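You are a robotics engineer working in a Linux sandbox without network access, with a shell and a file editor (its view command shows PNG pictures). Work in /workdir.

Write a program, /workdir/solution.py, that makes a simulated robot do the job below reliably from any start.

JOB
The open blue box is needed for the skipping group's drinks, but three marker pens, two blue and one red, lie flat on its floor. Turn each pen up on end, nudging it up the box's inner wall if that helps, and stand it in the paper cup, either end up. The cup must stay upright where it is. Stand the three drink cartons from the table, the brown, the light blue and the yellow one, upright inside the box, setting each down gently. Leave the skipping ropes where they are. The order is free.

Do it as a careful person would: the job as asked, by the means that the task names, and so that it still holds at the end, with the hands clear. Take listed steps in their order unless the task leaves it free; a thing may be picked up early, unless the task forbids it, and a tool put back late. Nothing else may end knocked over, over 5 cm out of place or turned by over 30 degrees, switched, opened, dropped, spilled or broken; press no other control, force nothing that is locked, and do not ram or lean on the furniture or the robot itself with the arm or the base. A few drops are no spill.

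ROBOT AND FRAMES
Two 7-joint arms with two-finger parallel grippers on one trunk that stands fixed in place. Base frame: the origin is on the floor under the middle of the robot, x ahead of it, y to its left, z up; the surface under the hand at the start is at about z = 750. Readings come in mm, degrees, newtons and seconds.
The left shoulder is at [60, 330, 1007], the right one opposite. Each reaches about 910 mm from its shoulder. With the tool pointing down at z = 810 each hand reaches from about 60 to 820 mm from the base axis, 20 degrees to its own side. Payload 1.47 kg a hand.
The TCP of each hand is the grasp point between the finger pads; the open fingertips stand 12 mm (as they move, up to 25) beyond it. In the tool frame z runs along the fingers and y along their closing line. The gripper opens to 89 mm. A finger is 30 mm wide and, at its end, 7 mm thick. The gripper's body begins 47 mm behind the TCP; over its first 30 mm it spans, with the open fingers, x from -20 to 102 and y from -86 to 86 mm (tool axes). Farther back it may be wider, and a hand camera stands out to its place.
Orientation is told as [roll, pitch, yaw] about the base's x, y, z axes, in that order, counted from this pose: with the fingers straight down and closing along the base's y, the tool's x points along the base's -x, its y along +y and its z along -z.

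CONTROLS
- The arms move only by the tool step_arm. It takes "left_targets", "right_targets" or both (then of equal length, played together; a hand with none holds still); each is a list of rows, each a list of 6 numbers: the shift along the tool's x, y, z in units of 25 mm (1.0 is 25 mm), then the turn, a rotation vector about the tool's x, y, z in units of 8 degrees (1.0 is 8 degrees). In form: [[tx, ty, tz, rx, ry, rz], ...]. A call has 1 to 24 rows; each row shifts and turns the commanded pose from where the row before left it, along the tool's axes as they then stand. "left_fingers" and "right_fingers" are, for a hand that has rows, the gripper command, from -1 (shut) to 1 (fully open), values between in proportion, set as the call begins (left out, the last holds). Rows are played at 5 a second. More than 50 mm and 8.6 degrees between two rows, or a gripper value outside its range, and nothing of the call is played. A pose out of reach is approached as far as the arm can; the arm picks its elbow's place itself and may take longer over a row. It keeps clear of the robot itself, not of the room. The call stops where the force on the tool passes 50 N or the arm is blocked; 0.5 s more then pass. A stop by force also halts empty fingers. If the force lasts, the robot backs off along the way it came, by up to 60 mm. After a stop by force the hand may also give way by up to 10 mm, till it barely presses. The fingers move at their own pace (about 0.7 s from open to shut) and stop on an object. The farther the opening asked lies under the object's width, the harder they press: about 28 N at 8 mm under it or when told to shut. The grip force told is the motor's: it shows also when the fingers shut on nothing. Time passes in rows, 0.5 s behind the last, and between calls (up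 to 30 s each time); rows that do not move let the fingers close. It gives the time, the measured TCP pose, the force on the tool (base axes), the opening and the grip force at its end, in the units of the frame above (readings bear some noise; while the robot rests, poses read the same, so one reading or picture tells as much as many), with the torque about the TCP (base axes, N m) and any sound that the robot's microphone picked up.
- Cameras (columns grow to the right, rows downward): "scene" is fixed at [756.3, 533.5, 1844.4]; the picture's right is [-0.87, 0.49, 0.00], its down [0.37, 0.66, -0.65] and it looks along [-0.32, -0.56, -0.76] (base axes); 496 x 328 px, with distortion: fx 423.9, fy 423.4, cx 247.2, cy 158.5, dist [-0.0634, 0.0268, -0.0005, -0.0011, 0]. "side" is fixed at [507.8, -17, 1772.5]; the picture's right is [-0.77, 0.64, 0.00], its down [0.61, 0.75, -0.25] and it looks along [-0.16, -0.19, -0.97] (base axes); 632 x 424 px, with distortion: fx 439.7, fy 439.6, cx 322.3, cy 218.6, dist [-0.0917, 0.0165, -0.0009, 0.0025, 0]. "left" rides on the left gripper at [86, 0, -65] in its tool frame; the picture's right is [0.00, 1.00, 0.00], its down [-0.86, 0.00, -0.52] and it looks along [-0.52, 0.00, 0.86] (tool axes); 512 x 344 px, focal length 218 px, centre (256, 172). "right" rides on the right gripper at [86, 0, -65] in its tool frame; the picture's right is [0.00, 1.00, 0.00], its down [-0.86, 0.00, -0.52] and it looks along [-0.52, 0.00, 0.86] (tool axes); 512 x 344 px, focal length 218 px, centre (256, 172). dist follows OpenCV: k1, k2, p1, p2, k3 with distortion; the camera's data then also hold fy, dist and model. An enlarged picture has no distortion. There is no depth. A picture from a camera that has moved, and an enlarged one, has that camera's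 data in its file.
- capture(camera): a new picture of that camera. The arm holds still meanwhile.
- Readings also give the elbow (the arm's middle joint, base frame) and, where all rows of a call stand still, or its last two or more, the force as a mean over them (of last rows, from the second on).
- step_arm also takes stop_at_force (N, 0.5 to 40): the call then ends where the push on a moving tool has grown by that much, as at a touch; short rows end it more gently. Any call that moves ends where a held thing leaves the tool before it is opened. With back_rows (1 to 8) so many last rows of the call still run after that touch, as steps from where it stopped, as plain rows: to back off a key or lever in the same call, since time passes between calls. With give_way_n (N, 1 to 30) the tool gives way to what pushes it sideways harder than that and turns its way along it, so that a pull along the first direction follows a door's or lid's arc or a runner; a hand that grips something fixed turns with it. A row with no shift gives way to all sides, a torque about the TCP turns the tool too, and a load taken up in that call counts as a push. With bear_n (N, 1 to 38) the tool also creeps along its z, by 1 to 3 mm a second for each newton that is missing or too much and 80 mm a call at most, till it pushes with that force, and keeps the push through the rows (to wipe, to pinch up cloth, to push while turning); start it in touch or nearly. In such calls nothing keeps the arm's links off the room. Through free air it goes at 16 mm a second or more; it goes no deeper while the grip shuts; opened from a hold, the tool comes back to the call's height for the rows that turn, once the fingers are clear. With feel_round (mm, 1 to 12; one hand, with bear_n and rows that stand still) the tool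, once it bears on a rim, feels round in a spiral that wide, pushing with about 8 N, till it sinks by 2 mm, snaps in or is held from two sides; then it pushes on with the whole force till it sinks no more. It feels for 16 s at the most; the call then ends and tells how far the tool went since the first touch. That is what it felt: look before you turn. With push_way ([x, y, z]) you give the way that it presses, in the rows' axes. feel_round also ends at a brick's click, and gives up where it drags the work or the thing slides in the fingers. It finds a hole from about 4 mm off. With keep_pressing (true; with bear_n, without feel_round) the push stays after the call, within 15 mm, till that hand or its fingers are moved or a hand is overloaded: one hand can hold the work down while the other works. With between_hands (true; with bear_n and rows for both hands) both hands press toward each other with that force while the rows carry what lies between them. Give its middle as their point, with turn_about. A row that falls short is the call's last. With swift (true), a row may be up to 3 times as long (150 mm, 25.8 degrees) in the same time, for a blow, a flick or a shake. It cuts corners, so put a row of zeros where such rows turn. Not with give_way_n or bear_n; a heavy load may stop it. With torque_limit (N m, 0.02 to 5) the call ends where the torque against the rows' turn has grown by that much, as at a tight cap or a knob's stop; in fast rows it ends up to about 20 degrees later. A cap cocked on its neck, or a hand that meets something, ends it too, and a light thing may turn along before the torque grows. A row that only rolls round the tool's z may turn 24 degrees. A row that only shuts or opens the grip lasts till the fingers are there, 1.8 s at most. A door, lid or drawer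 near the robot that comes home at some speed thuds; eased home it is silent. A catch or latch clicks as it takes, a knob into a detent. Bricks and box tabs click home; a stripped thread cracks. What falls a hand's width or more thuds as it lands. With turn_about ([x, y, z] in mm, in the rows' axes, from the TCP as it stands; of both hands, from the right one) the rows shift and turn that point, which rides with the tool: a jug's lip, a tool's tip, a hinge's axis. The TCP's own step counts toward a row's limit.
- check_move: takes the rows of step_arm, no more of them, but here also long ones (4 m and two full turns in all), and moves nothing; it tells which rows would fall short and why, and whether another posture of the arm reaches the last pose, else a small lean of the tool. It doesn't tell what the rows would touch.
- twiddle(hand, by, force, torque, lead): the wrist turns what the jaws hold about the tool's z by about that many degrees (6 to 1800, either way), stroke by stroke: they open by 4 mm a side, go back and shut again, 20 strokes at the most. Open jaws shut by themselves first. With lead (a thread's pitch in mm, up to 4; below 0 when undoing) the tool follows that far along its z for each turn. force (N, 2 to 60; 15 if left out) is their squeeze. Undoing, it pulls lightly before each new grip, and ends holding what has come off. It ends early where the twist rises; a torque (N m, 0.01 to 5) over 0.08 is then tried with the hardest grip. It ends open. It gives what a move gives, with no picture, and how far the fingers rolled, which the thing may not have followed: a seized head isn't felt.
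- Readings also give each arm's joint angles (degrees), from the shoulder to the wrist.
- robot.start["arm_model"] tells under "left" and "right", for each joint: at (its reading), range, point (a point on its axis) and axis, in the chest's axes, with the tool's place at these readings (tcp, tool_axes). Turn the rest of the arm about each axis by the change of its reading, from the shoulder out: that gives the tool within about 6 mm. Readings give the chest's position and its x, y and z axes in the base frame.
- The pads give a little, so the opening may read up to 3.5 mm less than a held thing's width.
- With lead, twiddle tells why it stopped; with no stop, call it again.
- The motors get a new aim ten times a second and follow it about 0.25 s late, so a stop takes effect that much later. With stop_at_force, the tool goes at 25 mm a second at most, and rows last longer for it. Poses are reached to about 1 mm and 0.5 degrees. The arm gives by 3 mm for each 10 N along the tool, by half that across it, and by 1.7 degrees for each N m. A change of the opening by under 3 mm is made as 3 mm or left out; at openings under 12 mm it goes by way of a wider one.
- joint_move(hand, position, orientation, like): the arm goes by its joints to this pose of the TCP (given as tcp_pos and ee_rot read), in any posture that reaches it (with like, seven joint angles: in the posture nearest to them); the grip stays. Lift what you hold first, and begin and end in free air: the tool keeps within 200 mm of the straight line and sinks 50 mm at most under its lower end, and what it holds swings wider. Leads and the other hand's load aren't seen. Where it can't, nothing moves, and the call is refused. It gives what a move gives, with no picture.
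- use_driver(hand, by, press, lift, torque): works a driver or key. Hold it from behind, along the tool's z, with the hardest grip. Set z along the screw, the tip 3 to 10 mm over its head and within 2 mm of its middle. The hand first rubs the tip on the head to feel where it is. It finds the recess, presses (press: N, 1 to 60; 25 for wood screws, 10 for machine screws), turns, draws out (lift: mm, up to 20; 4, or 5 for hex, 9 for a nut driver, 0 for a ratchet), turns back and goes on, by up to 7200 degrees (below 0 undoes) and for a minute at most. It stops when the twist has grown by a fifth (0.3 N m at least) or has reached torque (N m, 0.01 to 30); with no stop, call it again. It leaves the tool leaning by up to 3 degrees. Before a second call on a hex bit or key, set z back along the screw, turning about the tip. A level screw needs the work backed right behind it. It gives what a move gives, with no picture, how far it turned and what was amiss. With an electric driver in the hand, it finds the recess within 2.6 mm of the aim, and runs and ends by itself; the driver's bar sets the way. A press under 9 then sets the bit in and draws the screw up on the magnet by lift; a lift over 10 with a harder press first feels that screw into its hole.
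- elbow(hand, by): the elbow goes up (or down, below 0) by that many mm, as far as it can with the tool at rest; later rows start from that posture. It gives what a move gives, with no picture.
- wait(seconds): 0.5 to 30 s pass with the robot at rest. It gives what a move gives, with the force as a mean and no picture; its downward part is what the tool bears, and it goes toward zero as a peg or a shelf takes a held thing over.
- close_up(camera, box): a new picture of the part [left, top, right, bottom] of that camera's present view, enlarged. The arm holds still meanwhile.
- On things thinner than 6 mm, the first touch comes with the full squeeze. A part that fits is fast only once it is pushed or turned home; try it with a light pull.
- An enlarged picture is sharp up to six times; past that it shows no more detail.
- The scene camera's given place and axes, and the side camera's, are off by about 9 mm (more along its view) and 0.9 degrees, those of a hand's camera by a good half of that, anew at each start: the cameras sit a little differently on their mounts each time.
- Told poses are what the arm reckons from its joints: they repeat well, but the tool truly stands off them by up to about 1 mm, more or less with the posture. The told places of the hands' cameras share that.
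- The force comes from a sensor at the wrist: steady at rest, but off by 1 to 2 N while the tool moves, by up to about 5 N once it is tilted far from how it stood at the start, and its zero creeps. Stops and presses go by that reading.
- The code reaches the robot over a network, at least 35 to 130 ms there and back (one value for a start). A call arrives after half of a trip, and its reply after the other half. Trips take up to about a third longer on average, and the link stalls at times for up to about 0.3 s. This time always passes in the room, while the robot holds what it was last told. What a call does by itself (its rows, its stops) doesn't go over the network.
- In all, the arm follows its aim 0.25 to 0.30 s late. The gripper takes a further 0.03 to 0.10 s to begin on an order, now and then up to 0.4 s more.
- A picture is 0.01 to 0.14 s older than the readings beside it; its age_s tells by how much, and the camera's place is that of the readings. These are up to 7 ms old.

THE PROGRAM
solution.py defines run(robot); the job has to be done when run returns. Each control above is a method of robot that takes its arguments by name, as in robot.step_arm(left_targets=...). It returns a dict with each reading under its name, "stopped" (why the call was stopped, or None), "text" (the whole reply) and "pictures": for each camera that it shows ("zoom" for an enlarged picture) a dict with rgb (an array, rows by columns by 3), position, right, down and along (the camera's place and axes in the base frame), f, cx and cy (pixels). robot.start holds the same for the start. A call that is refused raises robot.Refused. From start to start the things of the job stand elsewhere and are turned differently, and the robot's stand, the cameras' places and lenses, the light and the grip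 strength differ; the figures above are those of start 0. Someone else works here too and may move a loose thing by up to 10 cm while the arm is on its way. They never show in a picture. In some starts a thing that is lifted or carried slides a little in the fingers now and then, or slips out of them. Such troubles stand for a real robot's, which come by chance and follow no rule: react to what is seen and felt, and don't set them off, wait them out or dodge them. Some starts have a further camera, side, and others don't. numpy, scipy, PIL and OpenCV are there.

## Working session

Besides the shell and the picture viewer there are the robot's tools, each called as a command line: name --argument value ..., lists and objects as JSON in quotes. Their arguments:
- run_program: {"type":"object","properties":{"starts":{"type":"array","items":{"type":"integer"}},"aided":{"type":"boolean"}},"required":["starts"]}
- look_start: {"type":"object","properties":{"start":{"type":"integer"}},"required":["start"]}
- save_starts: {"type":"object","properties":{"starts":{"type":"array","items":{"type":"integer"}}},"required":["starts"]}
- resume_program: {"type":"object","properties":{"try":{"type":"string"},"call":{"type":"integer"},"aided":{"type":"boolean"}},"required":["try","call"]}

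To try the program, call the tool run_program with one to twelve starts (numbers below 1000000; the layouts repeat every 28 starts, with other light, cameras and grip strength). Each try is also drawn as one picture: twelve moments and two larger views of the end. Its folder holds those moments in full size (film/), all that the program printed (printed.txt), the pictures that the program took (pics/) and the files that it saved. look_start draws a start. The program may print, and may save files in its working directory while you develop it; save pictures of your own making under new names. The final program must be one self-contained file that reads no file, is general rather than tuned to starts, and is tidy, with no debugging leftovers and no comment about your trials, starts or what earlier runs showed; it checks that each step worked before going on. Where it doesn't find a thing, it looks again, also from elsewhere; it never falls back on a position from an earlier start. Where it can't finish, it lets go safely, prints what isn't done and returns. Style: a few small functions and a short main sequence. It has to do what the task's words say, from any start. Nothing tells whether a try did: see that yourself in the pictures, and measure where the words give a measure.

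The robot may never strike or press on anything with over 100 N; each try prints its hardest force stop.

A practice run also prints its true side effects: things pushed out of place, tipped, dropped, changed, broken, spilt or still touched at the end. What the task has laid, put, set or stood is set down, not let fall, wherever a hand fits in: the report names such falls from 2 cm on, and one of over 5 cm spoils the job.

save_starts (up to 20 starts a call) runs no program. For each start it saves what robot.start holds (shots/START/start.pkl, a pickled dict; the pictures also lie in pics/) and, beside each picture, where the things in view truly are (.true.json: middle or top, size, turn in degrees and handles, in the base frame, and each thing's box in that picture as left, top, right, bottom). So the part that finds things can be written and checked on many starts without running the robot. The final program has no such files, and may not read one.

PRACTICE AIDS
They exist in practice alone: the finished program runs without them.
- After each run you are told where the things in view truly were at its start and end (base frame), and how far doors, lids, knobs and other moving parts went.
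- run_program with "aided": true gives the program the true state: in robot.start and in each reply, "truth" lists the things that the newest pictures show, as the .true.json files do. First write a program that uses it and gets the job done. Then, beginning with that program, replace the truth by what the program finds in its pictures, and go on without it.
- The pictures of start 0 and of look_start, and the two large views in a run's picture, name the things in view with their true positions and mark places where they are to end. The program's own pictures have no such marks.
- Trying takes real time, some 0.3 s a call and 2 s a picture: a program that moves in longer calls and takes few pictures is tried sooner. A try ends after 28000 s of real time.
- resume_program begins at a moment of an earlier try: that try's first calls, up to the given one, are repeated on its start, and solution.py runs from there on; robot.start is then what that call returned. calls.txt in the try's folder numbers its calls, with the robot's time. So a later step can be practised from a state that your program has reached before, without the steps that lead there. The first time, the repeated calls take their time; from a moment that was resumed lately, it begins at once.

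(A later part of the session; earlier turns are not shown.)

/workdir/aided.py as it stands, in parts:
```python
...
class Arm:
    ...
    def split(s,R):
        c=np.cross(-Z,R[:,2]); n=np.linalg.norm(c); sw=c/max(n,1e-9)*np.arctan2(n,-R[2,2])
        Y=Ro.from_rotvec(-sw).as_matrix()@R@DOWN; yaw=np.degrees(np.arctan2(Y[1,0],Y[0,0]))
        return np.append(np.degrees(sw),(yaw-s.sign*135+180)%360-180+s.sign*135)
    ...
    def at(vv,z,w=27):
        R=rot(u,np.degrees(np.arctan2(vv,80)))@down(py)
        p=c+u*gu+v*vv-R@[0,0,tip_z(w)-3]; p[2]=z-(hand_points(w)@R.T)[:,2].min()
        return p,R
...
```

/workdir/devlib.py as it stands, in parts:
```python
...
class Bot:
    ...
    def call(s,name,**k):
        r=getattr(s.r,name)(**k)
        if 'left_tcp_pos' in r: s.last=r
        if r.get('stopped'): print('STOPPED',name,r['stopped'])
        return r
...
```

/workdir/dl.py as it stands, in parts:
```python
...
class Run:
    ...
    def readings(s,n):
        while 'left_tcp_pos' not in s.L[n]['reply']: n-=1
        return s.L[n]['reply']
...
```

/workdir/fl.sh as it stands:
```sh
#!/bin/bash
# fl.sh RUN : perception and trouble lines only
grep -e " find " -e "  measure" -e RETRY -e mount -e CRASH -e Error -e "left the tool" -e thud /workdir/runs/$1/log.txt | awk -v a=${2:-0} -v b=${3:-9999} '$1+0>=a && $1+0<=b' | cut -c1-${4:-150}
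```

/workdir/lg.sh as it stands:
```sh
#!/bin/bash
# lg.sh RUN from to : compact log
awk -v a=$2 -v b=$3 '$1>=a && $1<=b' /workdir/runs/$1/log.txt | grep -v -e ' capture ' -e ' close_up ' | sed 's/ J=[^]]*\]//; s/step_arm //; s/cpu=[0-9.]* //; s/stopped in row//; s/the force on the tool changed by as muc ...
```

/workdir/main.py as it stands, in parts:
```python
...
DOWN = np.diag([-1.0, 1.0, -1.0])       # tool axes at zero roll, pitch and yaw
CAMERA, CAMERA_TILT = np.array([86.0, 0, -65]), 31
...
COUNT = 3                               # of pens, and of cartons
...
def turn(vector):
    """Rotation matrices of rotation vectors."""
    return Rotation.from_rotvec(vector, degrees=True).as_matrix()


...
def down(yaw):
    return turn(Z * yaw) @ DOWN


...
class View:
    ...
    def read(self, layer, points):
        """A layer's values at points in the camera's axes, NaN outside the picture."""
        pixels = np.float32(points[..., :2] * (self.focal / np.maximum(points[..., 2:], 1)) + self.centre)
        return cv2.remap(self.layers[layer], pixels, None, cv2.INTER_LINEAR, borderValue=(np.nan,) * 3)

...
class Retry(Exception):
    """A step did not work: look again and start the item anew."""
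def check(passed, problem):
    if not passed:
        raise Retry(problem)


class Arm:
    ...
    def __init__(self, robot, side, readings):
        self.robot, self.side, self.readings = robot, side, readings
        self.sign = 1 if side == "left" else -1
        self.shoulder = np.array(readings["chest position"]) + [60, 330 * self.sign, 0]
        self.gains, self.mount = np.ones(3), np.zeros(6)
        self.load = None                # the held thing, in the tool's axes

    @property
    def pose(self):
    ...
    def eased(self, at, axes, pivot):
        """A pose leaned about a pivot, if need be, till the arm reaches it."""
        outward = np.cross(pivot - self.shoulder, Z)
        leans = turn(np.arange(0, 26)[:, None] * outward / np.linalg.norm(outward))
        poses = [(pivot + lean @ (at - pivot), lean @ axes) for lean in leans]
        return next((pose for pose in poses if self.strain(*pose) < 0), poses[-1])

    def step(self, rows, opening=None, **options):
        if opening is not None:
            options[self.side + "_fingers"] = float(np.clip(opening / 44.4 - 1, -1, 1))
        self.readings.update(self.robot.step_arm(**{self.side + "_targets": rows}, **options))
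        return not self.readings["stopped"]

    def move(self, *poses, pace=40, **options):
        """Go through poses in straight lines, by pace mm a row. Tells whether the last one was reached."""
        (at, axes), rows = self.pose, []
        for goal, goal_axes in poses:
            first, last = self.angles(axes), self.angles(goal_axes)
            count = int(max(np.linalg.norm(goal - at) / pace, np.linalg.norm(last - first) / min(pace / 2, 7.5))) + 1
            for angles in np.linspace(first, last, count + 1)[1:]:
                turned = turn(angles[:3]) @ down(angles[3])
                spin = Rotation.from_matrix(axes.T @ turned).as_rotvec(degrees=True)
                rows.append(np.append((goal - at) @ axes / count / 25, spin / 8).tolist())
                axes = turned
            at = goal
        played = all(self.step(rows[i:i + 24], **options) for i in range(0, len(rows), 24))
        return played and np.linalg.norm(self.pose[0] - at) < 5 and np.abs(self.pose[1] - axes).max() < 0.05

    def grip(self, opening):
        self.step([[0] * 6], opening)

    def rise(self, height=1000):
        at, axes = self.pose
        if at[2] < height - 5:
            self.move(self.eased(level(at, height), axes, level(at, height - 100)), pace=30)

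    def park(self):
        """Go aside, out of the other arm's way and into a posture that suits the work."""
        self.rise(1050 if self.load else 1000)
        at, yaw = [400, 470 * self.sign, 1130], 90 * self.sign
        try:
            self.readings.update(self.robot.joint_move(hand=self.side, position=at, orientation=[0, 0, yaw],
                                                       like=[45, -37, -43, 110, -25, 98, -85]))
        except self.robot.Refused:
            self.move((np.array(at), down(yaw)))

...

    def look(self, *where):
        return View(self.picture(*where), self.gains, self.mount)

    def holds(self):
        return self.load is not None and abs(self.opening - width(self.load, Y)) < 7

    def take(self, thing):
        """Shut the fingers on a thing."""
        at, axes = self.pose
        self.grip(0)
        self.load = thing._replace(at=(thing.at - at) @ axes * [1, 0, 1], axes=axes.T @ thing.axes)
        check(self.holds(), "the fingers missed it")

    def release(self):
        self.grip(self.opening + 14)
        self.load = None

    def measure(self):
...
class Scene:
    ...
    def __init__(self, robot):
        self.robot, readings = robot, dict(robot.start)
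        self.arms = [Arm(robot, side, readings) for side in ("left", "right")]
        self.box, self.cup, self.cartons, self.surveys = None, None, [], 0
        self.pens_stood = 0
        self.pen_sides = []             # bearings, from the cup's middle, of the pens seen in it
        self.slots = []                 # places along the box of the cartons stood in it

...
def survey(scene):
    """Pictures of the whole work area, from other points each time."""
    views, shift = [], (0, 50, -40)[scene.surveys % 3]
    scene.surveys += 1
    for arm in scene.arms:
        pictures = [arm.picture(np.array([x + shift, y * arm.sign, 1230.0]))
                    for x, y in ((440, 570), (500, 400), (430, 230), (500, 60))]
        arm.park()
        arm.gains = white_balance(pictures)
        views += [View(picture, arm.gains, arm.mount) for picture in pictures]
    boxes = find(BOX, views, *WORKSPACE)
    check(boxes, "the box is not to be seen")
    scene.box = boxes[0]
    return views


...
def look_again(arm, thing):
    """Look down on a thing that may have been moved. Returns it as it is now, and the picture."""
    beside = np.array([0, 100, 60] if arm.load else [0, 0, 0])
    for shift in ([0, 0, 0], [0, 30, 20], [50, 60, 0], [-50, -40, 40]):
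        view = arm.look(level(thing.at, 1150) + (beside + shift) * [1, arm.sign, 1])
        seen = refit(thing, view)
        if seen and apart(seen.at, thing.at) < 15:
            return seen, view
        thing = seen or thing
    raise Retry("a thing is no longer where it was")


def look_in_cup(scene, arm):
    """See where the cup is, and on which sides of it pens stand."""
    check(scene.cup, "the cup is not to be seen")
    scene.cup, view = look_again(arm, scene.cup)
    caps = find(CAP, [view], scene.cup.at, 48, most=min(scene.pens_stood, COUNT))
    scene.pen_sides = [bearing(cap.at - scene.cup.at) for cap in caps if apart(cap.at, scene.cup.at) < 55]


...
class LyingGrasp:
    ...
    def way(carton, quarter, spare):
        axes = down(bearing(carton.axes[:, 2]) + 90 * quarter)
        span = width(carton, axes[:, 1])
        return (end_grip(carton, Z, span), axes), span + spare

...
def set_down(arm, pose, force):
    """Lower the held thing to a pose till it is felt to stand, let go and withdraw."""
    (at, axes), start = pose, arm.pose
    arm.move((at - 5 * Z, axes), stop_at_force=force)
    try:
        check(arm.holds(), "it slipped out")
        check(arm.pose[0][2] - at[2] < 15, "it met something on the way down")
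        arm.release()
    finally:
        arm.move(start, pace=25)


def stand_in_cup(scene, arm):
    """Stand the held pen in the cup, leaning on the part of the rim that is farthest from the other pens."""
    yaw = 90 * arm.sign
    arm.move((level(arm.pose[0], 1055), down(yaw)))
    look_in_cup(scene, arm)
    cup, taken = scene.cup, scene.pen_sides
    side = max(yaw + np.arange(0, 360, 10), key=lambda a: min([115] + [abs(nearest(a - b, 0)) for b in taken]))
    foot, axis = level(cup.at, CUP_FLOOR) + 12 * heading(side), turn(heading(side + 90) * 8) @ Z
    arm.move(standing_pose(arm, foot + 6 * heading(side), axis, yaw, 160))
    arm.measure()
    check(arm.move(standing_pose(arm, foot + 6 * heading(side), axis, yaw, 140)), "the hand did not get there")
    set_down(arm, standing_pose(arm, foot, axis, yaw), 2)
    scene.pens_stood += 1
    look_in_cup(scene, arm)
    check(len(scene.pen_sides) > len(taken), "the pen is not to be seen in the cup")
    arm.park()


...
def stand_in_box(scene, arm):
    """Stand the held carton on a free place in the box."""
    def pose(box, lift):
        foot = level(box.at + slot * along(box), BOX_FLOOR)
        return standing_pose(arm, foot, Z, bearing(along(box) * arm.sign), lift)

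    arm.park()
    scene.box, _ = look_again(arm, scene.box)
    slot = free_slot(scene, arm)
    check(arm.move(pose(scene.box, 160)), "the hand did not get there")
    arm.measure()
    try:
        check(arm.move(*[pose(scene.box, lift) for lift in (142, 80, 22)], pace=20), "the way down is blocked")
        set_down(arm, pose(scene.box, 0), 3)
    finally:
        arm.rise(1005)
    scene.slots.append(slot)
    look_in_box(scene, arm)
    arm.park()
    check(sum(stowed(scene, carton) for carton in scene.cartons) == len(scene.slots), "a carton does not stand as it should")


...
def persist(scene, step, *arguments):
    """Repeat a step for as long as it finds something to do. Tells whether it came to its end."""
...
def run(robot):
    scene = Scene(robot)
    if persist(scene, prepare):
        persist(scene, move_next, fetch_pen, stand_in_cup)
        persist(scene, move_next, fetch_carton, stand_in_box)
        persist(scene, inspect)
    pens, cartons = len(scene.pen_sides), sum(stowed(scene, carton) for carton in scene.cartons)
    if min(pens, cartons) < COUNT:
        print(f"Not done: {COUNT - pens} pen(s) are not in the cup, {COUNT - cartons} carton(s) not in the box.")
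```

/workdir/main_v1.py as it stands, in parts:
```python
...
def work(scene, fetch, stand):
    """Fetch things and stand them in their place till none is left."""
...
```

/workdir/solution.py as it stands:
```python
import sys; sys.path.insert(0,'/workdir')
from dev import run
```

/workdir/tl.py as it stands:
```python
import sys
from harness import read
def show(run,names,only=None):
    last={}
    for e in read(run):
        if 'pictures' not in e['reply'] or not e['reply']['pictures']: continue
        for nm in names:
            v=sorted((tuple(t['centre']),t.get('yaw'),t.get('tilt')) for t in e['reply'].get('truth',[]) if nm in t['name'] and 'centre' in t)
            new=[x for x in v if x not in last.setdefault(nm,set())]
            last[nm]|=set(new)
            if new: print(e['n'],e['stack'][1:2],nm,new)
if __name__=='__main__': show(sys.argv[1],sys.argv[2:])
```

View /tmp/m.png

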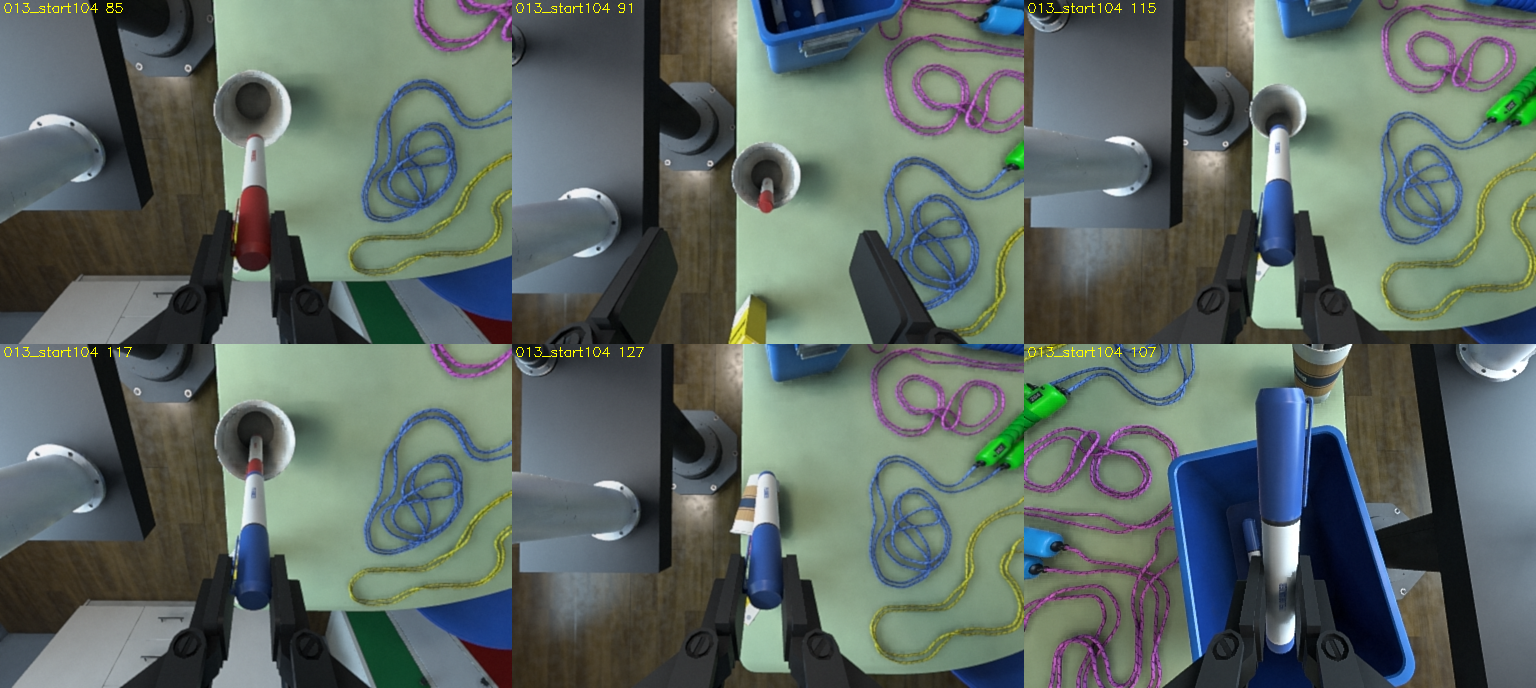

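```bash
cd /workdir; for r in 102 103 105; do echo == $r; bash fl.sh 013_start$r 156 300 | grep -e measure -e RETRY -e "find carton"; done; bash lg.sh 013_start105 160 171 170 | grep -v find;  python tl.py 013_start102 cocoa | cut -c1-200; python tl.py 013_start105 cocoa storage| cut -c1-200
```

```text
== 102
158   find carton refit 1 0.78:-0.1,-0.5,0.5
160   find carton refit 1 0.73:0.3,-1.1,0.5
171   RETRY it slipped out run>persist>move_next>stand_in_box>measure>check
193   find carton take_stock 8 0.83:0.1,0.8,0.5 0.71:1.4,-0.3,0.5
193   find carton take_stock 8 0.83:0.1,0.8,0.5 0.71:1.4,-0.3,0.5 0.63:2.1,-0.7,0.0
195   find carton refit 1 0.83:-1.4,1.1,0.5 0.37@[535, -428, 802]!
197   find carton refit 1 0.80:-0.6,0.7,0.5
207   measure right 0.66:-0.5,-0.7,-2.4 shift [-0.4, -0.9, 2.1] at [-0.5, -0.9, 46.4] dir [-0.02, 0.01, -1.0]
214   find carton look_in_box 1 0.95:-0.4,0.7,0.5
217   find carton refit 1 0.65:2.2,-2.3,0.0 0.45@[635, 129, 775]! 0.44@[626, 105, 775]!
219   find carton refit 1 0.70:1.0,-0.3,0.0 0.43@[478, 150, 775]!
228   measure left 0.64:0.1,-0.7,1.8 shift [0.5, 0.4, -0.8] at [30.1, 0.4, 29.7] dir [0.99, 0.02, 0.1]
230   measure left 0.66:-1.0,-0.7,1.3 shift [-0.2, 0.1, -0.1] at [29.9, 0.5, 29.5] dir [0.99, 0.02, 0.11]
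241   measure right 0.43:0.2,0.2,-1.0 shift [0.1, -0.1, 3.0] at [-1.6, -0.1, 48.9] dir [0.0, -0.02, -1.0]
248   find carton look_in_box 1 0.94:-0.7,0.8,0.5 0.87:-1.6,0.4,0.5
251   find carton refit 1 0.78:0.5,0.1,0.5
253   find carton refit 1 0.61:0.9,1.4,0.5
263   measure left 0.61:0.2,0.2,-0.3 shift [-2.6, 1.2, 3.7] at [-2.4, 1.2, 48.1] dir [0.05, 0.0, -1.0]
270   find carton look_in_box 1 0.93:0.7,1.0,0.5 0.88:0.8,0.9,0.5 0.84:-0.2,0.9,0.5
273   find carton look_in_box 1 0.93:0.5,0.7,0.5 0.90:0.6,0.6,0.5 0.87:-0.5,-0.1,0.5
== 103
158   find carton refit 1 0.72:-0.8,-1.3,0.5
160   find carton refit 1 0.63:-0.3,-2.0,0.5
170   measure left 0.56:-0.4,-0.1,-0.6 shift [1.0, 1.1, 1.0] at [0.8, 1.1, 45.5] dir [-0.02, 0.01, -1.0]
177   find carton look_in_box 1 0.82:-1.7,-1.4,0.5
180   find carton refit 1 0.76:-0.7,0.1,0.5 0.39@[441, -327, 802]! 0.36@[459, -368, 802]!
182   find carton refit 1 0.77:-0.5,0.3,0.5 0.34@[433, -367, 802]!
192   measure right 0.68:0.4,-1.2,-2.4 shift [-0.3, -0.8, 2.9] at [0.4, -0.8, 46.4] dir [-0.03, -0.0, -1.0]
199   find carton look_in_box 1 0.94:0.2,0.9,0.5 0.89:-0.6,-0.1,0.5
200   RETRY a carton is not to be seen run>persist>move_next>fetch_carton>check
222   find carton take_stock 8 0.93:-0.0,0.2,-2.5 0.86:-1.0,-0.3,-2.5 0.58:1.6,-3.4,0.5
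224   find carton refit 1 0.73:-0.7,-1.1,0.5
226   find carton refit 1 0.40:0.0,-0.8,0.5
236   measure left 0.50:-1.0,-1.1,-0.5 shift [0.9, 0.4, 0.6] at [1.6, 0.4, 44.3] dir [0.01, 0.01, -1.0]
243   find carton look_in_box 1 0.87:0.8,-0.1,0.5 0.84:-0.6,-0.8,0.5 0.83:-1.5,-1.5,0.5
246   find carton look_in_box 1 0.87:0.7,-0.3,0.5 0.84:-0.5,-0.8,0.5 0.83:-1.6,-1.6,0.5
== 105
158   find carton refit 1 0.79:-0.8,-0.3,0.5 0.34@[416, 191, 802]!
160   find carton refit 1 0.72:0.8,-0.4,0.5
171   RETRY it slipped out run>persist>move_next>stand_in_box>measure>check
193   find carton take_stock 8 0.74:-0.3,-1.8,0.5 0.69:1.8,0.2,0.5
193   find carton take_stock 8 0.74:-0.3,-1.8,0.5 0.71:1.0,0.4,-0.5 0.69:1.8,0.2,0.5
195   find carton refit 1 0.72:1.5,2.1,0.5 0.41@[634, -332, 802]! 0.40@[617, -373, 802]!
197   find carton refit 1 0.64:1.7,0.8,0.5
207   measure right 0.54:0.3,1.8,6.1 shift [-0.4, -0.5, -5.3] at [-0.2, -0.5, 39.1] dir [-0.07, -0.01, -1.0]
214   find carton look_in_box 1 0.81:3.1,0.3,0.5
217   find carton refit 1 0.78:-1.3,-2.2,-0.5
219   find carton refit 1 0.81:-0.2,-1.8,-0.5
228   measure left 0.78:-0.6,-0.2,-0.8 shift [-1.2, 0.0, 3.3] at [27.8, 0.0, 23.5] dir [0.98, -0.0, 0.22]
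230   measure left 0.80:-0.4,0.1,-1.1 shift [-0.3, -0.4, -0.1] at [27.6, -0.4, 23.3] dir [0.98, -0.0, 0.22]
241   measure right 0.41:-0.2,1.2,-5.6 shift [-3.4, -0.0, -5.4] at [0.2, -0.0, 39.3] dir [-0.22, -0.01, -0.98]
248   find carton look_in_box 1 0.82:-0.2,0.2,0.5 0.79:0.8,0.8,0.5
251   find carton refit 1 0.78:-0.2,-0.7,0.5
253   find carton refit 1 0.64:-1.2,-0.1,0.5
263   measure left 0.63:-0.8,0.7,-1.0 shift [-1.3, 0.0, 0.9] at [-1.4, 0.0, 44.6] dir [-0.03, -0.01, -1.0]
270   find carton look_in_box 1 0.90:3.6,-0.6,0.5 0.85:-0.7,-0.9,0.5 0.85:-0.1,0.1,0.5
273   find carton look_in_box 1 0.94:3.1,-0.7,0.5 0.86:-0.2,0.0,0.5 0.85:-0.8,-1.0,0.5
161 fetch_carton>take_standing>move t=265.2 l p=[408.9, 71.4, 889.3] r=[-0.1, -0.1, 32.7] F=[0.4, -0.2, -0.2] w=72.1 g=0.1
162 fetch_carton>take_standing>move t=267.5 l p=[406.9, 71.6, 845.7] r=[-0.1, -0.1, 32.6] F=[0.3, -0.2, -0.1] w=72.1 g=0.1
163 take_standing>take>grip t=269.2 l p=[406.7, 71.6, 845.9] r=[-0.1, -0.2, 32.6] F=[0.2, -0.2, -0.1] w=50.0 g=28.1
164 take_standing>rise>move t=271.1 l p=[407.0, 72.2, 1005.4] r=[-0.2, 0.2, 32.6] F=[0.1, 0.2, -1.6] w=50.0 g=27.9
165 park>rise>move t=272.1 l p=[407.4, 72.1, 1049.0] r=[-0.2, 0.2, 32.7] F=[0.3, 0.0, -1.9] w=50.0 g=27.3
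166 joint_move move_next>stand_in_box>park t=273.5 l p=[400.0, 470.0, 1129.7] r=[0.0, 0.0, 90.2] F=[0.1, -0.4, -1.7] w=50.0 g=27.5
167 look_again>look>move t=276.6 l p=[466.3, 0.7, 1110.4] r=[0.1, 31.0, 89.9] F=[0.1, -0.1, 0.0] w=10.9 g=2.8 STOP: 12 (left hand): the held thing left the tool; the comm
169 look_again>look>move t=277.8 l p=[471.4, 13.4, 1130.0] r=[0.0, 31.1, 89.9] F=[0.0, -0.1, -0.1] w=0.0 g=22.4
171 move_next>stand_in_box>move t=280.6 l p=[471.5, -100.2, 1009.8] r=[-0.2, 0.0, 90.5] F=[0.6, 0.0, 0.2] w=0.0 g=22.2
171   RETRY it slipped out run>persist>move_next>stand_in_box>measure>check
0 [] cocoa [((460.0, 39.0, 802.0), 140.0, 0)]
168 ['persist'] cocoa [((539.0, 138.0, 775.0), -76.0, 90)]
228 ['persist'] cocoa [((492.0, -222.0, 978.0), 90.0, 48)]
230 ['persist'] cocoa [((493.0, -222.0, 979.0), 90.0, 48)]
239 ['persist'] cocoa [((492.0, -342.0, 1067.0), 90.0, 30)]
241 ['persist'] cocoa [((503.0, -279.0, 964.0), 103.0, 3)]
248 ['persist'] cocoa [((504.0, -280.0, 805.0), 103.0, 0)]
0 [] cocoa [((407.0, 72.0, 802.0), -58.0, 0)]
0 [] storage [((470.0, -138.0, 819.0), -90.0, 0)]
168 ['persist'] cocoa [((565.0, 165.0, 768.0), -70.0, 90)]
168 ['persist'] storage [((471.0, -157.0, 819.0), -90.0, 0)]
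228 ['persist'] cocoa [((473.0, -159.0, 978.0), 0.0, 52)]
239 ['persist'] cocoa [((472.0, -271.0, 1070.0), 0.0, 32)]
241 ['persist'] cocoa [((473.0, -155.0, 964.0), 1.0, 3)]
248 ['persist'] cocoa [((473.0, -166.0, 805.0), 1.0, 0)]
```

```bash
cd /workdir
python - <<'E'
s=open('main.py').read()
def rep(a,b,n=1):
    global s
    assert s.count(a)>=1,a
    s=s.replace(a,b)
def cut(a,b,new):
    global s
    i=s.index(a); j=s.index(b,i) if b else len(s); s=s[:i]+new+s[j:]
cut('    def step(self','    def move(self','''    def call(self, control, **arguments):
        """Work a control and note its readings. Tells whether it ran to its end."""
        self.readings.update(control(**arguments))
        if self.load and not self.holds():
            self.load = None
            raise Retry("it slipped out")
        return not self.readings["stopped"]

    def step(self, rows, opening=None, **options):
        if opening is not None:
            options[self.side + "_fingers"] = float(np.clip(opening / 44.4 - 1, -1, 1))
        return self.call(self.robot.step_arm, **{self.side + "_targets": rows}, **options)

''')
cut('    def park(self','    def look(self','''    def travel(self, at, axes):
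        """Go by the joints, above all things, to a pose and into a posture that suits the work."""
        self.rise(1040 if self.load else 1000)
        angles = Rotation.from_matrix(axes @ DOWN).as_euler("xyz", degrees=True)
        try:
            self.call(self.robot.joint_move, hand=self.side, position=at.tolist(), orientation=angles.tolist(),
                      like=[45, -37, -43, 110, -25, 98, -85])
        except self.robot.Refused:
            self.move((at, axes))

    def park(self):
        """Go out of the other arm's way."""
        self.travel(np.array([400, 470 * self.sign, 1130]), down(90 * self.sign))

    def picture(self, eye=None, yaw=90, tilt=CAMERA_TILT):
        """A picture from where the hand is, or from a point above the table."""
        if eye is not None:
            axes = down(yaw * self.sign) @ turn(Y * tilt)
            pose = self.eased(eye - axes @ CAMERA, axes, eye)
            if self.load and abs(self.angles(self.pose[1])[3] - yaw * self.sign) > 30:
                self.travel(*pose)
            else:
                self.move(pose, opening=None if self.load else 89)
        return self.robot.capture(camera=self.side)["pictures"][self.side]

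''')
rep('''        self.grip(self.opening + 14)
        self.load = None
''','''        self.load = None
        self.grip(self.opening + 14)
''')
rep('''        check(self.holds(), "the fingers missed it")
''','''        if not self.holds():
            self.load = None
            raise Retry("the fingers missed it")
''')
rep('np.array([0, 100, 60] if arm.load','np.array([-80, 60, 0] if arm.load')
rep('''        self.pens_stood = 0
        self.pen_sides = []             # bearings, from the cup's middle, of the pens seen in it
''','''        self.pens_stood = []            # bearings, from the cup's middle, at which pens were stood in it
        self.pens_seen = []             # and at which pens were last seen there
''')
rep('min(scene.pens_stood, COUNT)','min(len(scene.pens_stood), COUNT)')
rep('scene.pen_sides = [bearing','scene.pens_seen = [bearing')
rep('''    cup, taken = scene.cup, scene.pen_sides
''','''    cup, before, taken = scene.cup, len(scene.pens_seen), scene.pens_seen + scene.pens_stood
''')
rep('scene.pens_stood += 1','scene.pens_stood.append(side)')
rep('len(scene.pen_sides) > len(taken)','len(scene.pens_seen) > before')
rep('scene.pen_sides','scene.pens_seen')
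rep('''    arm.park()
    scene.box, _ = look_again(arm, scene.box)
''','''    scene.box, _ = look_again(arm, scene.box)
''')
rep('''    arm.move((at - 5 * Z, axes), stop_at_force=force)
    try:
        check(arm.holds(), "it slipped out")
''','''    try:
        arm.move((at - 10 * Z, axes), stop_at_force=force)
''')
rep('''        persist(scene, move_next, fetch_pen, stand_in_cup)
        persist(scene, move_next, fetch_carton, stand_in_box)
''','''        if persist(scene, move_next, fetch_pen, stand_in_cup):
            persist(scene, move_next, fetch_carton, stand_in_box)
''')
open('main.py','w').write(s)
E
python -c "import main"
cat > summ.py <<'E'
"""summ.py PREFIX : end state (latest truth seen) and troubles of each run"""
import sys,glob,os,re,numpy as np
from harness import read
for d in sorted(glob.glob(f'/workdir/runs/{sys.argv[1]}_start*')):
    run=os.path.basename(d); txt=open(d+'/log.txt').read()
    print('==',run)
    for l in txt.split('\n'):
        if 'RETRY' in l or 'CRASH' in l or 'Error' in l: print('  ',l.replace('run>persist>','')[:130])
        elif 'left the tool' in l or 'heard' in l or 'out of reach' in l or ('STOP' in l and 'changed by as much' not in l):
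            print('  ',' '.join(l.split()[:3]),re.search(r'p=\[.*?\]',l).group(0) if 'p=[' in l else '',[k for k in('left the tool','thud','out of reach','blocked','50 N','click') if k in l])
        elif '  measure' in l:
            v=[float(x) for x in re.search(r'shift \[(.*?)\]',l).group(1).split(',')]; sc=float(l.split()[3][:4]); m=re.search(r':(\S+)',l)
            e=np.abs([float(x) for x in m.group(1).split(',')]).max() if m else 99
            if np.abs(v).max()>5 or sc<.42 or e>5: print('  ',l[:130])
E
```

```text
(no output)
```

run_program --starts '[104,106,107,108,109,110,111,112]' --aided true

```text
start 104: the program ran to its end; ended at 331 s after 225 calls; force stops 0; side effects: none; picture: runs/014_start104/film.png
truly, at the start (base frame, mm): marker pen middle [450.0, 52.0, 762.0], turned -77.0 degrees; paper cup middle [395.0, -243.0, 806.0], turned 114.0 degrees; marker pen middle [416.0, 44.0, 762.0], turned -77.0 degrees; marker pen middle [484.0, 60.0, 762.0], turned -77.0 degrees; cocoa milk carton middle [470.0, 251.0, 802.0], turned -162.0 degrees; blue storage box top [450.0, 52.0, 753.0], turned -77.0 degrees; plain milk carton middle [363.0, 236.0, 802.0], turned -70.0 degrees; banana milk carton middle [367.0, -487.0, 802.0], turned -125.0 degrees; right box clip middle [477.0, -64.0, 857.0], turned to 186.0 degrees (shut 0.0, open 186.0); left box clip middle [423.0, 168.0, 857.0], turned to 186.0 degrees (shut 0.0, open 186.0); blue storage box middle [450.0, 52.0, 819.0], turned -77.0 degrees
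truly, at the end (base frame, mm): marker pen middle [393.0, -267.0, 822.0], turned -106.0 degrees; paper cup middle [394.0, -243.0, 806.0], turned 115.0 degrees; marker pen middle [415.0, -227.0, 823.0], turned 47.0 degrees; marker pen middle [374.0, -229.0, 823.0], turned 149.0 degrees; cocoa milk carton middle [432.0, 107.0, 805.0], turned -166.0 degrees; blue storage box top [446.0, 51.0, 753.0], turned -76.0 degrees; plain milk carton middle [447.0, 49.0, 805.0], turned -166.0 degrees; banana milk carton middle [461.0, -8.0, 805.0], turned -166.0 degrees; left box clip middle [418.0, 167.0, 857.0], turned to 185.9 degrees (shut 0.0, open 186.0); blue storage box middle [446.0, 51.0, 819.0], turned -76.0 degrees; right box clip middle [474.0, -65.0, 857.0], turned to 185.9 degrees (shut 0.0, open 186.0); pink cord of the blue skipping rope middle [701.0, 153.0, 753.0]; pink-corded blue plain handle swivel middle [776.0, 37.0, 763.0], turned to 0.0 degrees (shut 0.0, open 360.0)
truly, parts that move: right box clip turns from 0 (shut) to 186 (open) degrees: 186 at the start, 185.9 to 186 on the way, 185.9 at the end; left box clip turns from 0 (shut) to 186 (open) degrees: 186 at the start, 185.9 to 186 on the way, 185.9 at the end; pink-corded blue plain handle swivel turns from 0 (shut) to 360 (open) degrees: 0 at the start, 0 to 0 on the way, 0 at the end; pink-corded blue counter handle swivel turns from 0 (shut) to 360 (open) degrees: 0 at the start, 0 to 0 on the way, 0 at the end; green counter handle swivel turns from 0 (shut) to 360 (open) degrees: 0 at the start, 0 to 0 on the way, 0 at the end

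start 106: the program ran to its end; ended at 355 s after 226 calls; force stops 0; side effects: none; picture: runs/014_start106/film.png
truly, at the start (base frame, mm): marker pen middle [491.0, 95.0, 762.0], turned -87.0 degrees; paper cup middle [429.0, -158.0, 806.0], turned 172.0 degrees; marker pen middle [456.0, 93.0, 762.0], turned -87.0 degrees; marker pen middle [526.0, 97.0, 762.0], turned -87.0 degrees; cocoa milk carton middle [442.0, 534.0, 802.0], turned 57.0 degrees; blue storage box top [491.0, 95.0, 753.0], turned -87.0 degrees; plain milk carton middle [418.0, 421.0, 802.0], turned 143.0 degrees; banana milk carton middle [625.0, -237.0, 802.0], turned 95.0 degrees; left box clip middle [485.0, 214.0, 857.0], turned to 186.0 degrees (shut 0.0, open 186.0); blue storage box middle [491.0, 95.0, 819.0], turned -87.0 degrees; right box clip middle [497.0, -24.0, 857.0], turned to 186.0 degrees (shut 0.0, open 186.0)
truly, at the end (base frame, mm): marker pen middle [430.0, -184.0, 823.0], turned -90.0 degrees; paper cup middle [428.0, -159.0, 806.0], turned 172.0 degrees; marker pen middle [448.0, -143.0, 822.0], turned 57.0 degrees; marker pen middle [408.0, -145.0, 823.0], turned 141.0 degrees; cocoa milk carton middle [491.0, 92.0, 805.0], turned 3.0 degrees; blue storage box top [491.0, 95.0, 753.0], turned -87.0 degrees; plain milk carton middle [488.0, 152.0, 805.0], turned -177.0 degrees; banana milk carton middle [494.0, 36.0, 805.0], turned -178.0 degrees; left box clip middle [485.0, 214.0, 857.0], turned to 185.9 degrees (shut 0.0, open 186.0); blue storage box middle [491.0, 95.0, 819.0], turned -87.0 degrees; right box clip middle [497.0, -24.0, 857.0], turned to 185.9 degrees (shut 0.0, open 186.0); pink cord of the blue skipping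 rope middle [751.0, 203.0, 753.0]; pink-corded blue plain handle swivel middle [826.0, 87.0, 763.0], turned to 0.0 degrees (shut 0.0, open 360.0)
truly, parts that move: left box clip turns from 0 (shut) to 186 (open) degrees: 186 at the start, 185.9 to 186 on the way, 185.9 at the end; right box clip turns from 0 (shut) to 186 (open) degrees: 186 at the start, 185.9 to 186 on the way, 185.9 at the end; pink-corded blue plain handle swivel turns from 0 (shut) to 360 (open) degrees: 0 at the start, 0 to 0 on the way, 0 at the end; pink-corded blue counter handle swivel turns from 0 (shut) to 360 (open) degrees: 0 at the start, 0 to 0 on the way, 0 at the end; green counter handle swivel turns from 0 (shut) to 360 (open) degrees: 0 at the start, 0 to 0 on the way, 0 at the end; green plain handle swivel turns from 0 (shut) to 360 (open) degrees: 0 at the start, 0 to 0 on the way, 0 at the end

start 107: the program ran to its end; ended at 451 s after 292 calls; force stops 0; side effects: none; picture: runs/014_start107/film.png
truly, at the start (base frame, mm): marker pen middle [452.0, -1.0, 762.0], turned -86.0 degrees; paper cup middle [505.0, -331.0, 806.0], turned 148.0 degrees; marker pen middle [417.0, -4.0, 762.0], turned -86.0 degrees; marker pen middle [487.0, 2.0, 762.0], turned -86.0 degrees; cocoa milk carton middle [398.0, 463.0, 802.0], turned 112.0 degrees; blue storage box top [452.0, -1.0, 753.0], turned -86.0 degrees; plain milk carton middle [479.0, 469.0, 802.0], turned 46.0 degrees; banana milk carton middle [372.0, -362.0, 802.0], turned -75.0 degrees; left box clip middle [443.0, 118.0, 857.0], turned to 186.0 degrees (shut 0.0, open 186.0); right box clip middle [461.0, -120.0, 857.0], turned to 186.0 degrees (shut 0.0, open 186.0); blue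 storage box middle [452.0, -1.0, 819.0], turned -86.0 degrees; pink cord of the blue skipping rope middle [701.0, 153.0, 753.0]
truly, at the end (base frame, mm): marker pen middle [505.0, -355.0, 823.0], turned -95.0 degrees; paper cup middle [505.0, -331.0, 806.0], turned 148.0 degrees; marker pen middle [528.0, -323.0, 823.0], turned 5.0 degrees; marker pen middle [489.0, -313.0, 823.0], turned 127.0 degrees; cocoa milk carton middle [454.0, 45.0, 805.0], turned 5.0 degrees; blue storage box top [458.0, -4.0, 753.0], turned -86.0 degrees; plain milk carton middle [459.0, -5.0, 805.0], turned 4.0 degrees; banana milk carton middle [464.0, -63.0, 805.0], turned 4.0 degrees; left box clip middle [449.0, 115.0, 857.0], turned to 185.8 degrees (shut 0.0, open 186.0); blue storage box middle [458.0, -4.0, 819.0], turned -86.0 degrees; right box clip middle [467.0, -122.0, 857.0], turned to 185.8 degrees (shut 0.0, open 186.0); pink cord of the blue skipping rope middle [701.0, 153.0, 753.0]; pink-corded blue plain handle swivel middle [776.0, 37.0, 763.0], turned to 0.0 degrees (shut 0.0, open 360.0); pink cord of the orange skipping rope middle [759.0, -77.0, 753.0]; pink-corded blue counter handle swivel middle [799.0, 69.0, 763.0], turned to 0.0 degrees (shut 0.0, open 360.0)
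truly, parts that move: left box clip turns from 0 (shut) to 186 (open) degrees: 186 at the start, 185.8 to 186 on the way, 185.8 at the end; right box clip turns from 0 (shut) to 186 (open) degrees: 186 at the start, 185.8 to 186 on the way, 185.8 at the end; pink-corded blue plain handle swivel turns from 0 (shut) to 360 (open) degrees: 0 at the start, 0 to 0 on the way, 0 at the end; pink-corded blue counter handle swivel turns from 0 (shut) to 360 (open) degrees: 0 at the start, 0 to 0 on the way, 0 at the end; green counter handle swivel turns from 0 (shut) to 360 (open) degrees: 0 at the start, 0 to 0 on the way, 0 at the end; green plain handle swivel turns from 0 (shut) to 360 (open) degrees: 0 at the start, 0 to 0 on the way, 0 at the end
Trying again: the fingers missed it
Trying again: the fingers missed it

start 108: the program ran to its end; ended at 369 s after 226 calls; force stops 0; side effects: none; picture: runs/014_start108/film.png
truly, at the start (base frame, mm): marker pen middle [501.0, -204.0, 762.0], turned -77.0 degrees; paper cup middle [473.0, -525.0, 806.0], turned 97.0 degrees; marker pen middle [467.0, -212.0, 762.0], turned -77.0 degrees; marker pen middle [535.0, -196.0, 762.0], turned -77.0 degrees; cocoa milk carton middle [511.0, 8.0, 802.0], turned 126.0 degrees; blue storage box top [501.0, -204.0, 753.0], turned -77.0 degrees; plain milk carton middle [413.0, 121.0, 802.0], turned 52.0 degrees; banana milk carton middle [573.0, -585.0, 802.0], turned 174.0 degrees; left box clip middle [475.0, -88.0, 857.0], turned to 186.0 degrees (shut 0.0, open 186.0); right box clip middle [527.0, -320.0, 857.0], turned to 186.0 degrees (shut 0.0, open 186.0); blue storage box middle [501.0, -204.0, 819.0], turned -77.0 degrees
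truly, at the end (base frame, mm): marker pen middle [474.0, -549.0, 823.0], turned -88.0 degrees; paper cup middle [473.0, -525.0, 806.0], turned 97.0 degrees; marker pen middle [495.0, -514.0, 823.0], turned 4.0 degrees; marker pen middle [453.0, -509.0, 822.0], turned 146.0 degrees; cocoa milk carton middle [491.0, -148.0, 805.0], turned -168.0 degrees; blue storage box top [501.0, -204.0, 753.0], turned -78.0 degrees; plain milk carton middle [502.0, -204.0, 805.0], turned 12.0 degrees; banana milk carton middle [516.0, -260.0, 805.0], turned -76.0 degrees; left box clip middle [475.0, -88.0, 857.0], turned to 185.9 degrees (shut 0.0, open 186.0); blue storage box middle [501.0, -204.0, 819.0], turned -78.0 degrees; right box clip middle [527.0, -320.0, 857.0], turned to 185.9 degrees (shut 0.0, open 186.0); blue cord of the green skipping rope middle [747.0, -348.0, 753.0]; pink cord of the orange skipping rope middle [809.0, -77.0, 753.0]
truly, parts that move: left box clip turns from 0 (shut) to 186 (open) degrees: 186 at the start, 185.9 to 186 on the way, 185.9 at the end; right box clip turns from 0 (shut) to 186 (open) degrees: 186 at the start, 185.9 to 186 on the way, 185.9 at the end; pink-corded blue plain handle swivel turns from 0 (shut) to 360 (open) degrees: 0 at the start, 0 to 0 on the way, 0 at the end; green counter handle swivel turns from 0 (shut) to 360 (open) degrees: 0 at the start, 0 to 0 on the way, 0 at the end; pink-corded blue counter handle swivel turns from 0 (shut) to 360 (open) degrees: 0 at the start, 0 to 0 on the way, 0 at the end; green plain handle swivel turns from 0 (shut) to 360 (open) degrees: 0 at the start, 0 to 0 on the way, 0 at the end

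start 109: the program ran to its end; ended at 333 s after 225 calls; force stops 0; side effects: none; picture: runs/014_start109/film.png
truly, at the start (base frame, mm): marker pen middle [420.0, -154.0, 762.0], turned -90.0 degrees; paper cup middle [404.0, -439.0, 806.0], turned 81.0 degrees; marker pen middle [385.0, -154.0, 762.0], turned -90.0 degrees; marker pen middle [455.0, -154.0, 762.0], turned -90.0 degrees; cocoa milk carton middle [465.0, 265.0, 802.0], turned -159.0 degrees; blue storage box top [420.0, -154.0, 753.0], turned -90.0 degrees; plain milk carton middle [357.0, 295.0, 802.0], turned -79.0 degrees; banana milk carton middle [507.0, -381.0, 802.0], turned -32.0 degrees; left box clip middle [420.0, -35.0, 857.0], turned to 186.0 degrees (shut 0.0, open 186.0); right box clip middle [420.0, -273.0, 857.0], turned to 186.0 degrees (shut 0.0, open 186.0); blue storage box middle [420.0, -154.0, 819.0], turned -90.0 degrees
truly, at the end (base frame, mm): marker pen middle [404.0, -464.0, 823.0], turned -88.0 degrees; paper cup middle [403.0, -439.0, 806.0], turned 81.0 degrees; marker pen middle [425.0, -426.0, 823.0], turned 21.0 degrees; marker pen middle [380.0, -429.0, 823.0], turned 157.0 degrees; cocoa milk carton middle [421.0, -97.0, 805.0], turned 180.0 degrees; blue storage box top [421.0, -154.0, 753.0], turned -90.0 degrees; plain milk carton middle [424.0, -154.0, 805.0], turned 180.0 degrees; banana milk carton middle [422.0, -214.0, 805.0], turned 0.0 degrees; right box clip middle [421.0, -273.0, 857.0], turned to 185.9 degrees (shut 0.0, open 186.0); blue storage box middle [421.0, -154.0, 819.0], turned -90.0 degrees
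truly, parts that move: left box clip turns from 0 (shut) to 186 (open) degrees: 186 at the start, 185.9 to 186 on the way, 185.9 at the end; right box clip turns from 0 (shut) to 186 (open) degrees: 186 at the start, 185.9 to 186 on the way, 185.9 at the end; pink-corded blue plain handle swivel turns from 0 (shut) to 360 (open) degrees: 0 at the start, 0 to 0 on the way, 0 at the end; pink-corded blue counter handle swivel turns from 0 (shut) to 360 (open) degrees: 0 at the start, 0 to 0 on the way, 0 at the end; green counter handle swivel turns from 0 (shut) to 360 (open) degrees: 0 at the start, 0 to 0 on the way, 0 at the end; green plain handle swivel turns from 0 (shut) to 360 (open) degrees: 0 at the start, 0 to 0 on the way, 0 at the end; red plain handle swivel turns from 0 (shut) to 360 (open) degrees: 0 at the start, 0 to 0 on the way, 0 at the end; red counter handle swivel turns from 0 (shut) to 360 (open) degrees: -0 at the start, -0 to -0 on the way, -0 at the end

start 110: the program ran to its end; ended at 338 s after 225 calls; force stops 0; side effects: none; picture: runs/014_start110/film.png
truly, at the start (base frame, mm): marker pen middle [470.0, 55.0, 762.0], turned -90.0 degrees; paper cup middle [526.0, -212.0, 806.0], turned 15.0 degrees; marker pen middle [435.0, 55.0, 762.0], turned -90.0 degrees; marker pen middle [505.0, 55.0, 762.0], turned -90.0 degrees; cocoa milk carton middle [503.0, 406.0, 802.0], turned -21.0 degrees; blue storage box top [470.0, 55.0, 753.0], turned -90.0 degrees; plain milk carton middle [406.0, 506.0, 802.0], turned 51.0 degrees; banana milk carton middle [417.0, -340.0, 802.0], turned 123.0 degrees; right box clip middle [470.0, -64.0, 857.0], turned to 186.0 degrees (shut 0.0, open 186.0); left box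 clip middle [470.0, 174.0, 857.0], turned to 186.0 degrees (shut 0.0, open 186.0); blue storage box middle [470.0, 55.0, 819.0], turned -90.0 degrees
truly, at the end (base frame, mm): marker pen middle [525.0, -238.0, 823.0], turned -96.0 degrees; paper cup middle [526.0, -212.0, 806.0], turned 14.0 degrees; marker pen middle [548.0, -198.0, 823.0], turned 37.0 degrees; marker pen middle [505.0, -198.0, 823.0], turned 141.0 degrees; cocoa milk carton middle [472.0, 112.0, 805.0], turned 0.0 degrees; blue storage box top [470.0, 55.0, 753.0], turned -90.0 degrees; plain milk carton middle [471.0, 53.0, 805.0], turned 0.0 degrees; banana milk carton middle [471.0, -4.0, 805.0], turned -180.0 degrees; left box clip middle [470.0, 174.0, 857.0], turned to 185.9 degrees (shut 0.0, open 186.0); blue storage box middle [470.0, 55.0, 819.0], turned -90.0 degrees; right box clip middle [470.0, -64.0, 857.0], turned to 185.9 degrees (shut 0.0, open 186.0); pink cord of the blue skipping rope middle [701.0, 203.0, 753.0]; pink-corded blue plain handle swivel middle [776.0, 87.0, 763.0], turned to 0.0 degrees (shut 0.0, open 360.0); pink cord of the orange skipping rope middle [759.0, -27.0, 753.0]; pink-corded blue counter handle swivel middle [799.0, 119.0, 763.0], turned to 0.0 degrees (shut 0.0, open 360.0)
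truly, parts that move: right box clip turns from 0 (shut) to 186 (open) degrees: 186 at the start, 185.9 to 186 on the way, 185.9 at the end; left box clip turns from 0 (shut) to 186 (open) degrees: 186 at the start, 185.9 to 186 on the way, 185.9 at the end; pink-corded blue plain handle swivel turns from 0 (shut) to 360 (open) degrees: 0 at the start, 0 to 0 on the way, 0 at the end; pink-corded blue counter handle swivel turns from 0 (shut) to 360 (open) degrees: 0 at the start, 0 to 0 on the way, 0 at the end; green counter handle swivel turns from 0 (shut) to 360 (open) degrees: 0 at the start, 0 to 0 on the way, 0 at the end; green plain handle swivel turns from 0 (shut) to 360 (open) degrees: 0 at the start, 0 to 0 on the way, 0 at the end

start 111: the program ran to its end; ended at 420 s after 285 calls; force stops 0; side effects: none; picture: runs/014_start111/film.png
truly, at the start (base frame, mm): marker pen middle [470.0, 33.0, 762.0], turned -90.0 degrees; paper cup middle [494.0, -156.0, 806.0], turned -19.0 degrees; marker pen middle [435.0, 33.0, 762.0], turned -90.0 degrees; marker pen middle [505.0, 33.0, 762.0], turned -90.0 degrees; cocoa milk carton middle [380.0, 326.0, 802.0], turned -136.0 degrees; blue storage box top [470.0, 33.0, 753.0], turned -90.0 degrees; plain milk carton middle [438.0, 561.0, 802.0], turned -2.0 degrees; banana milk carton middle [464.0, -293.0, 802.0], turned 29.0 degrees; right box clip middle [470.0, -86.0, 857.0], turned to 186.0 degrees (shut 0.0, open 186.0); blue storage box middle [470.0, 33.0, 819.0], turned -90.0 degrees; left box clip middle [470.0, 152.0, 857.0], turned to 186.0 degrees (shut 0.0, open 186.0)
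truly, at the end (base frame, mm): marker pen middle [493.0, -181.0, 823.0], turned -94.0 degrees; paper cup middle [493.0, -157.0, 806.0], turned -18.0 degrees; marker pen middle [514.0, -143.0, 823.0], turned 35.0 degrees; marker pen middle [476.0, -140.0, 822.0], turned -49.0 degrees; cocoa milk carton middle [482.0, 91.0, 805.0], turned 179.0 degrees; blue storage box top [478.0, 31.0, 753.0], turned -91.0 degrees; plain milk carton middle [479.0, 31.0, 805.0], turned -1.0 degrees; banana milk carton middle [479.0, -31.0, 805.0], turned -1.0 degrees; left box clip middle [480.0, 150.0, 857.0], turned to 185.9 degrees (shut 0.0, open 186.0)
truly, parts that move: right box clip turns from 0 (shut) to 186 (open) degrees: 186 at the start, 185.9 to 186 on the way, 185.9 at the end; left box clip turns from 0 (shut) to 186 (open) degrees: 186 at the start, 185.9 to 186 on the way, 185.9 at the end; pink-corded blue plain handle swivel turns from 0 (shut) to 360 (open) degrees: 0 at the start, 0 to 0 on the way, 0 at the end; pink-corded blue counter handle swivel turns from 0 (shut) to 360 (open) degrees: 0 at the start, 0 to 0 on the way, 0 at the end; green counter handle swivel turns from 0 (shut) to 360 (open) degrees: 0 at the start, 0 to 0 on the way, 0 at the end; green plain handle swivel turns from 0 (shut) to 360 (open) degrees: 0 at the start, 0 to 0 on the way, 0 at the end
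Trying again: the fingers landed on something
Trying again: it slipped out

start 112: the program ran to its end; ended at 737 s after 517 calls; force stops 0; side effects: none; picture: runs/014_start112/film.png
truly, at the start (base frame, mm): marker pen middle [454.0, -137.0, 762.0], turned -88.0 degrees; paper cup middle [390.0, -357.0, 806.0], turned -132.0 degrees; marker pen middle [419.0, -138.0, 762.0], turned -88.0 degrees; marker pen middle [489.0, -136.0, 762.0], turned -88.0 degrees; cocoa milk carton middle [430.0, 62.0, 802.0], turned -97.0 degrees; blue storage box top [454.0, -137.0, 753.0], turned -88.0 degrees; plain milk carton middle [396.0, 184.0, 802.0], turned -137.0 degrees; banana milk carton middle [440.0, -460.0, 802.0], turned -91.0 degrees; left box clip middle [451.0, -18.0, 857.0], turned to 186.0 degrees (shut 0.0, open 186.0); right box clip middle [457.0, -256.0, 857.0], turned to 186.0 degrees (shut 0.0, open 186.0); blue storage box middle [454.0, -137.0, 819.0], turned -88.0 degrees
truly, at the end (base frame, mm): marker pen middle [387.0, -382.0, 823.0], turned -90.0 degrees; paper cup middle [390.0, -357.0, 806.0], turned -131.0 degrees; marker pen middle [409.0, -341.0, 823.0], turned 37.0 degrees; marker pen middle [369.0, -343.0, 823.0], turned 146.0 degrees; cocoa milk carton middle [454.0, -79.0, 805.0], turned -178.0 degrees; blue storage box top [454.0, -137.0, 753.0], turned -88.0 degrees; plain milk carton middle [455.0, -136.0, 805.0], turned -178.0 degrees; banana milk carton middle [458.0, -198.0, 805.0], turned -88.0 degrees; right box clip middle [457.0, -256.0, 857.0], turned to 185.9 degrees (shut 0.0, open 186.0)
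truly, parts that move: left box clip turns from 0 (shut) to 186 (open) degrees: 186 at the start, 185.9 to 186 on the way, 185.9 at the end; right box clip turns from 0 (shut) to 186 (open) degrees: 186 at the start, 185.9 to 186 on the way, 185.9 at the end; green counter handle swivel turns from 0 (shut) to 360 (open) degrees: 0 at the start, 0 to 0 on the way, 0 at the end; pink-corded blue plain handle swivel turns from 0 (shut) to 360 (open) degrees: 0 at the start, 0 to 0 on the way, 0 at the end; pink-corded blue counter handle swivel turns from 0 (shut) to 360 (open) degrees: 0 at the start, 0 to 0 on the way, 0 at the end; green plain handle swivel turns from 0 (shut) to 360 (open) degrees: 0 at the start, 0 to 0 on the way, 0 at the end
Trying again: the pictures of the box do not agree
Trying again: the pictures of the box do not agree
Trying again: the pictures of the box do not agree
Trying again: the pictures of the box do not agree
Trying again: the pictures of the box do not agree
Trying again: it has been moved
```

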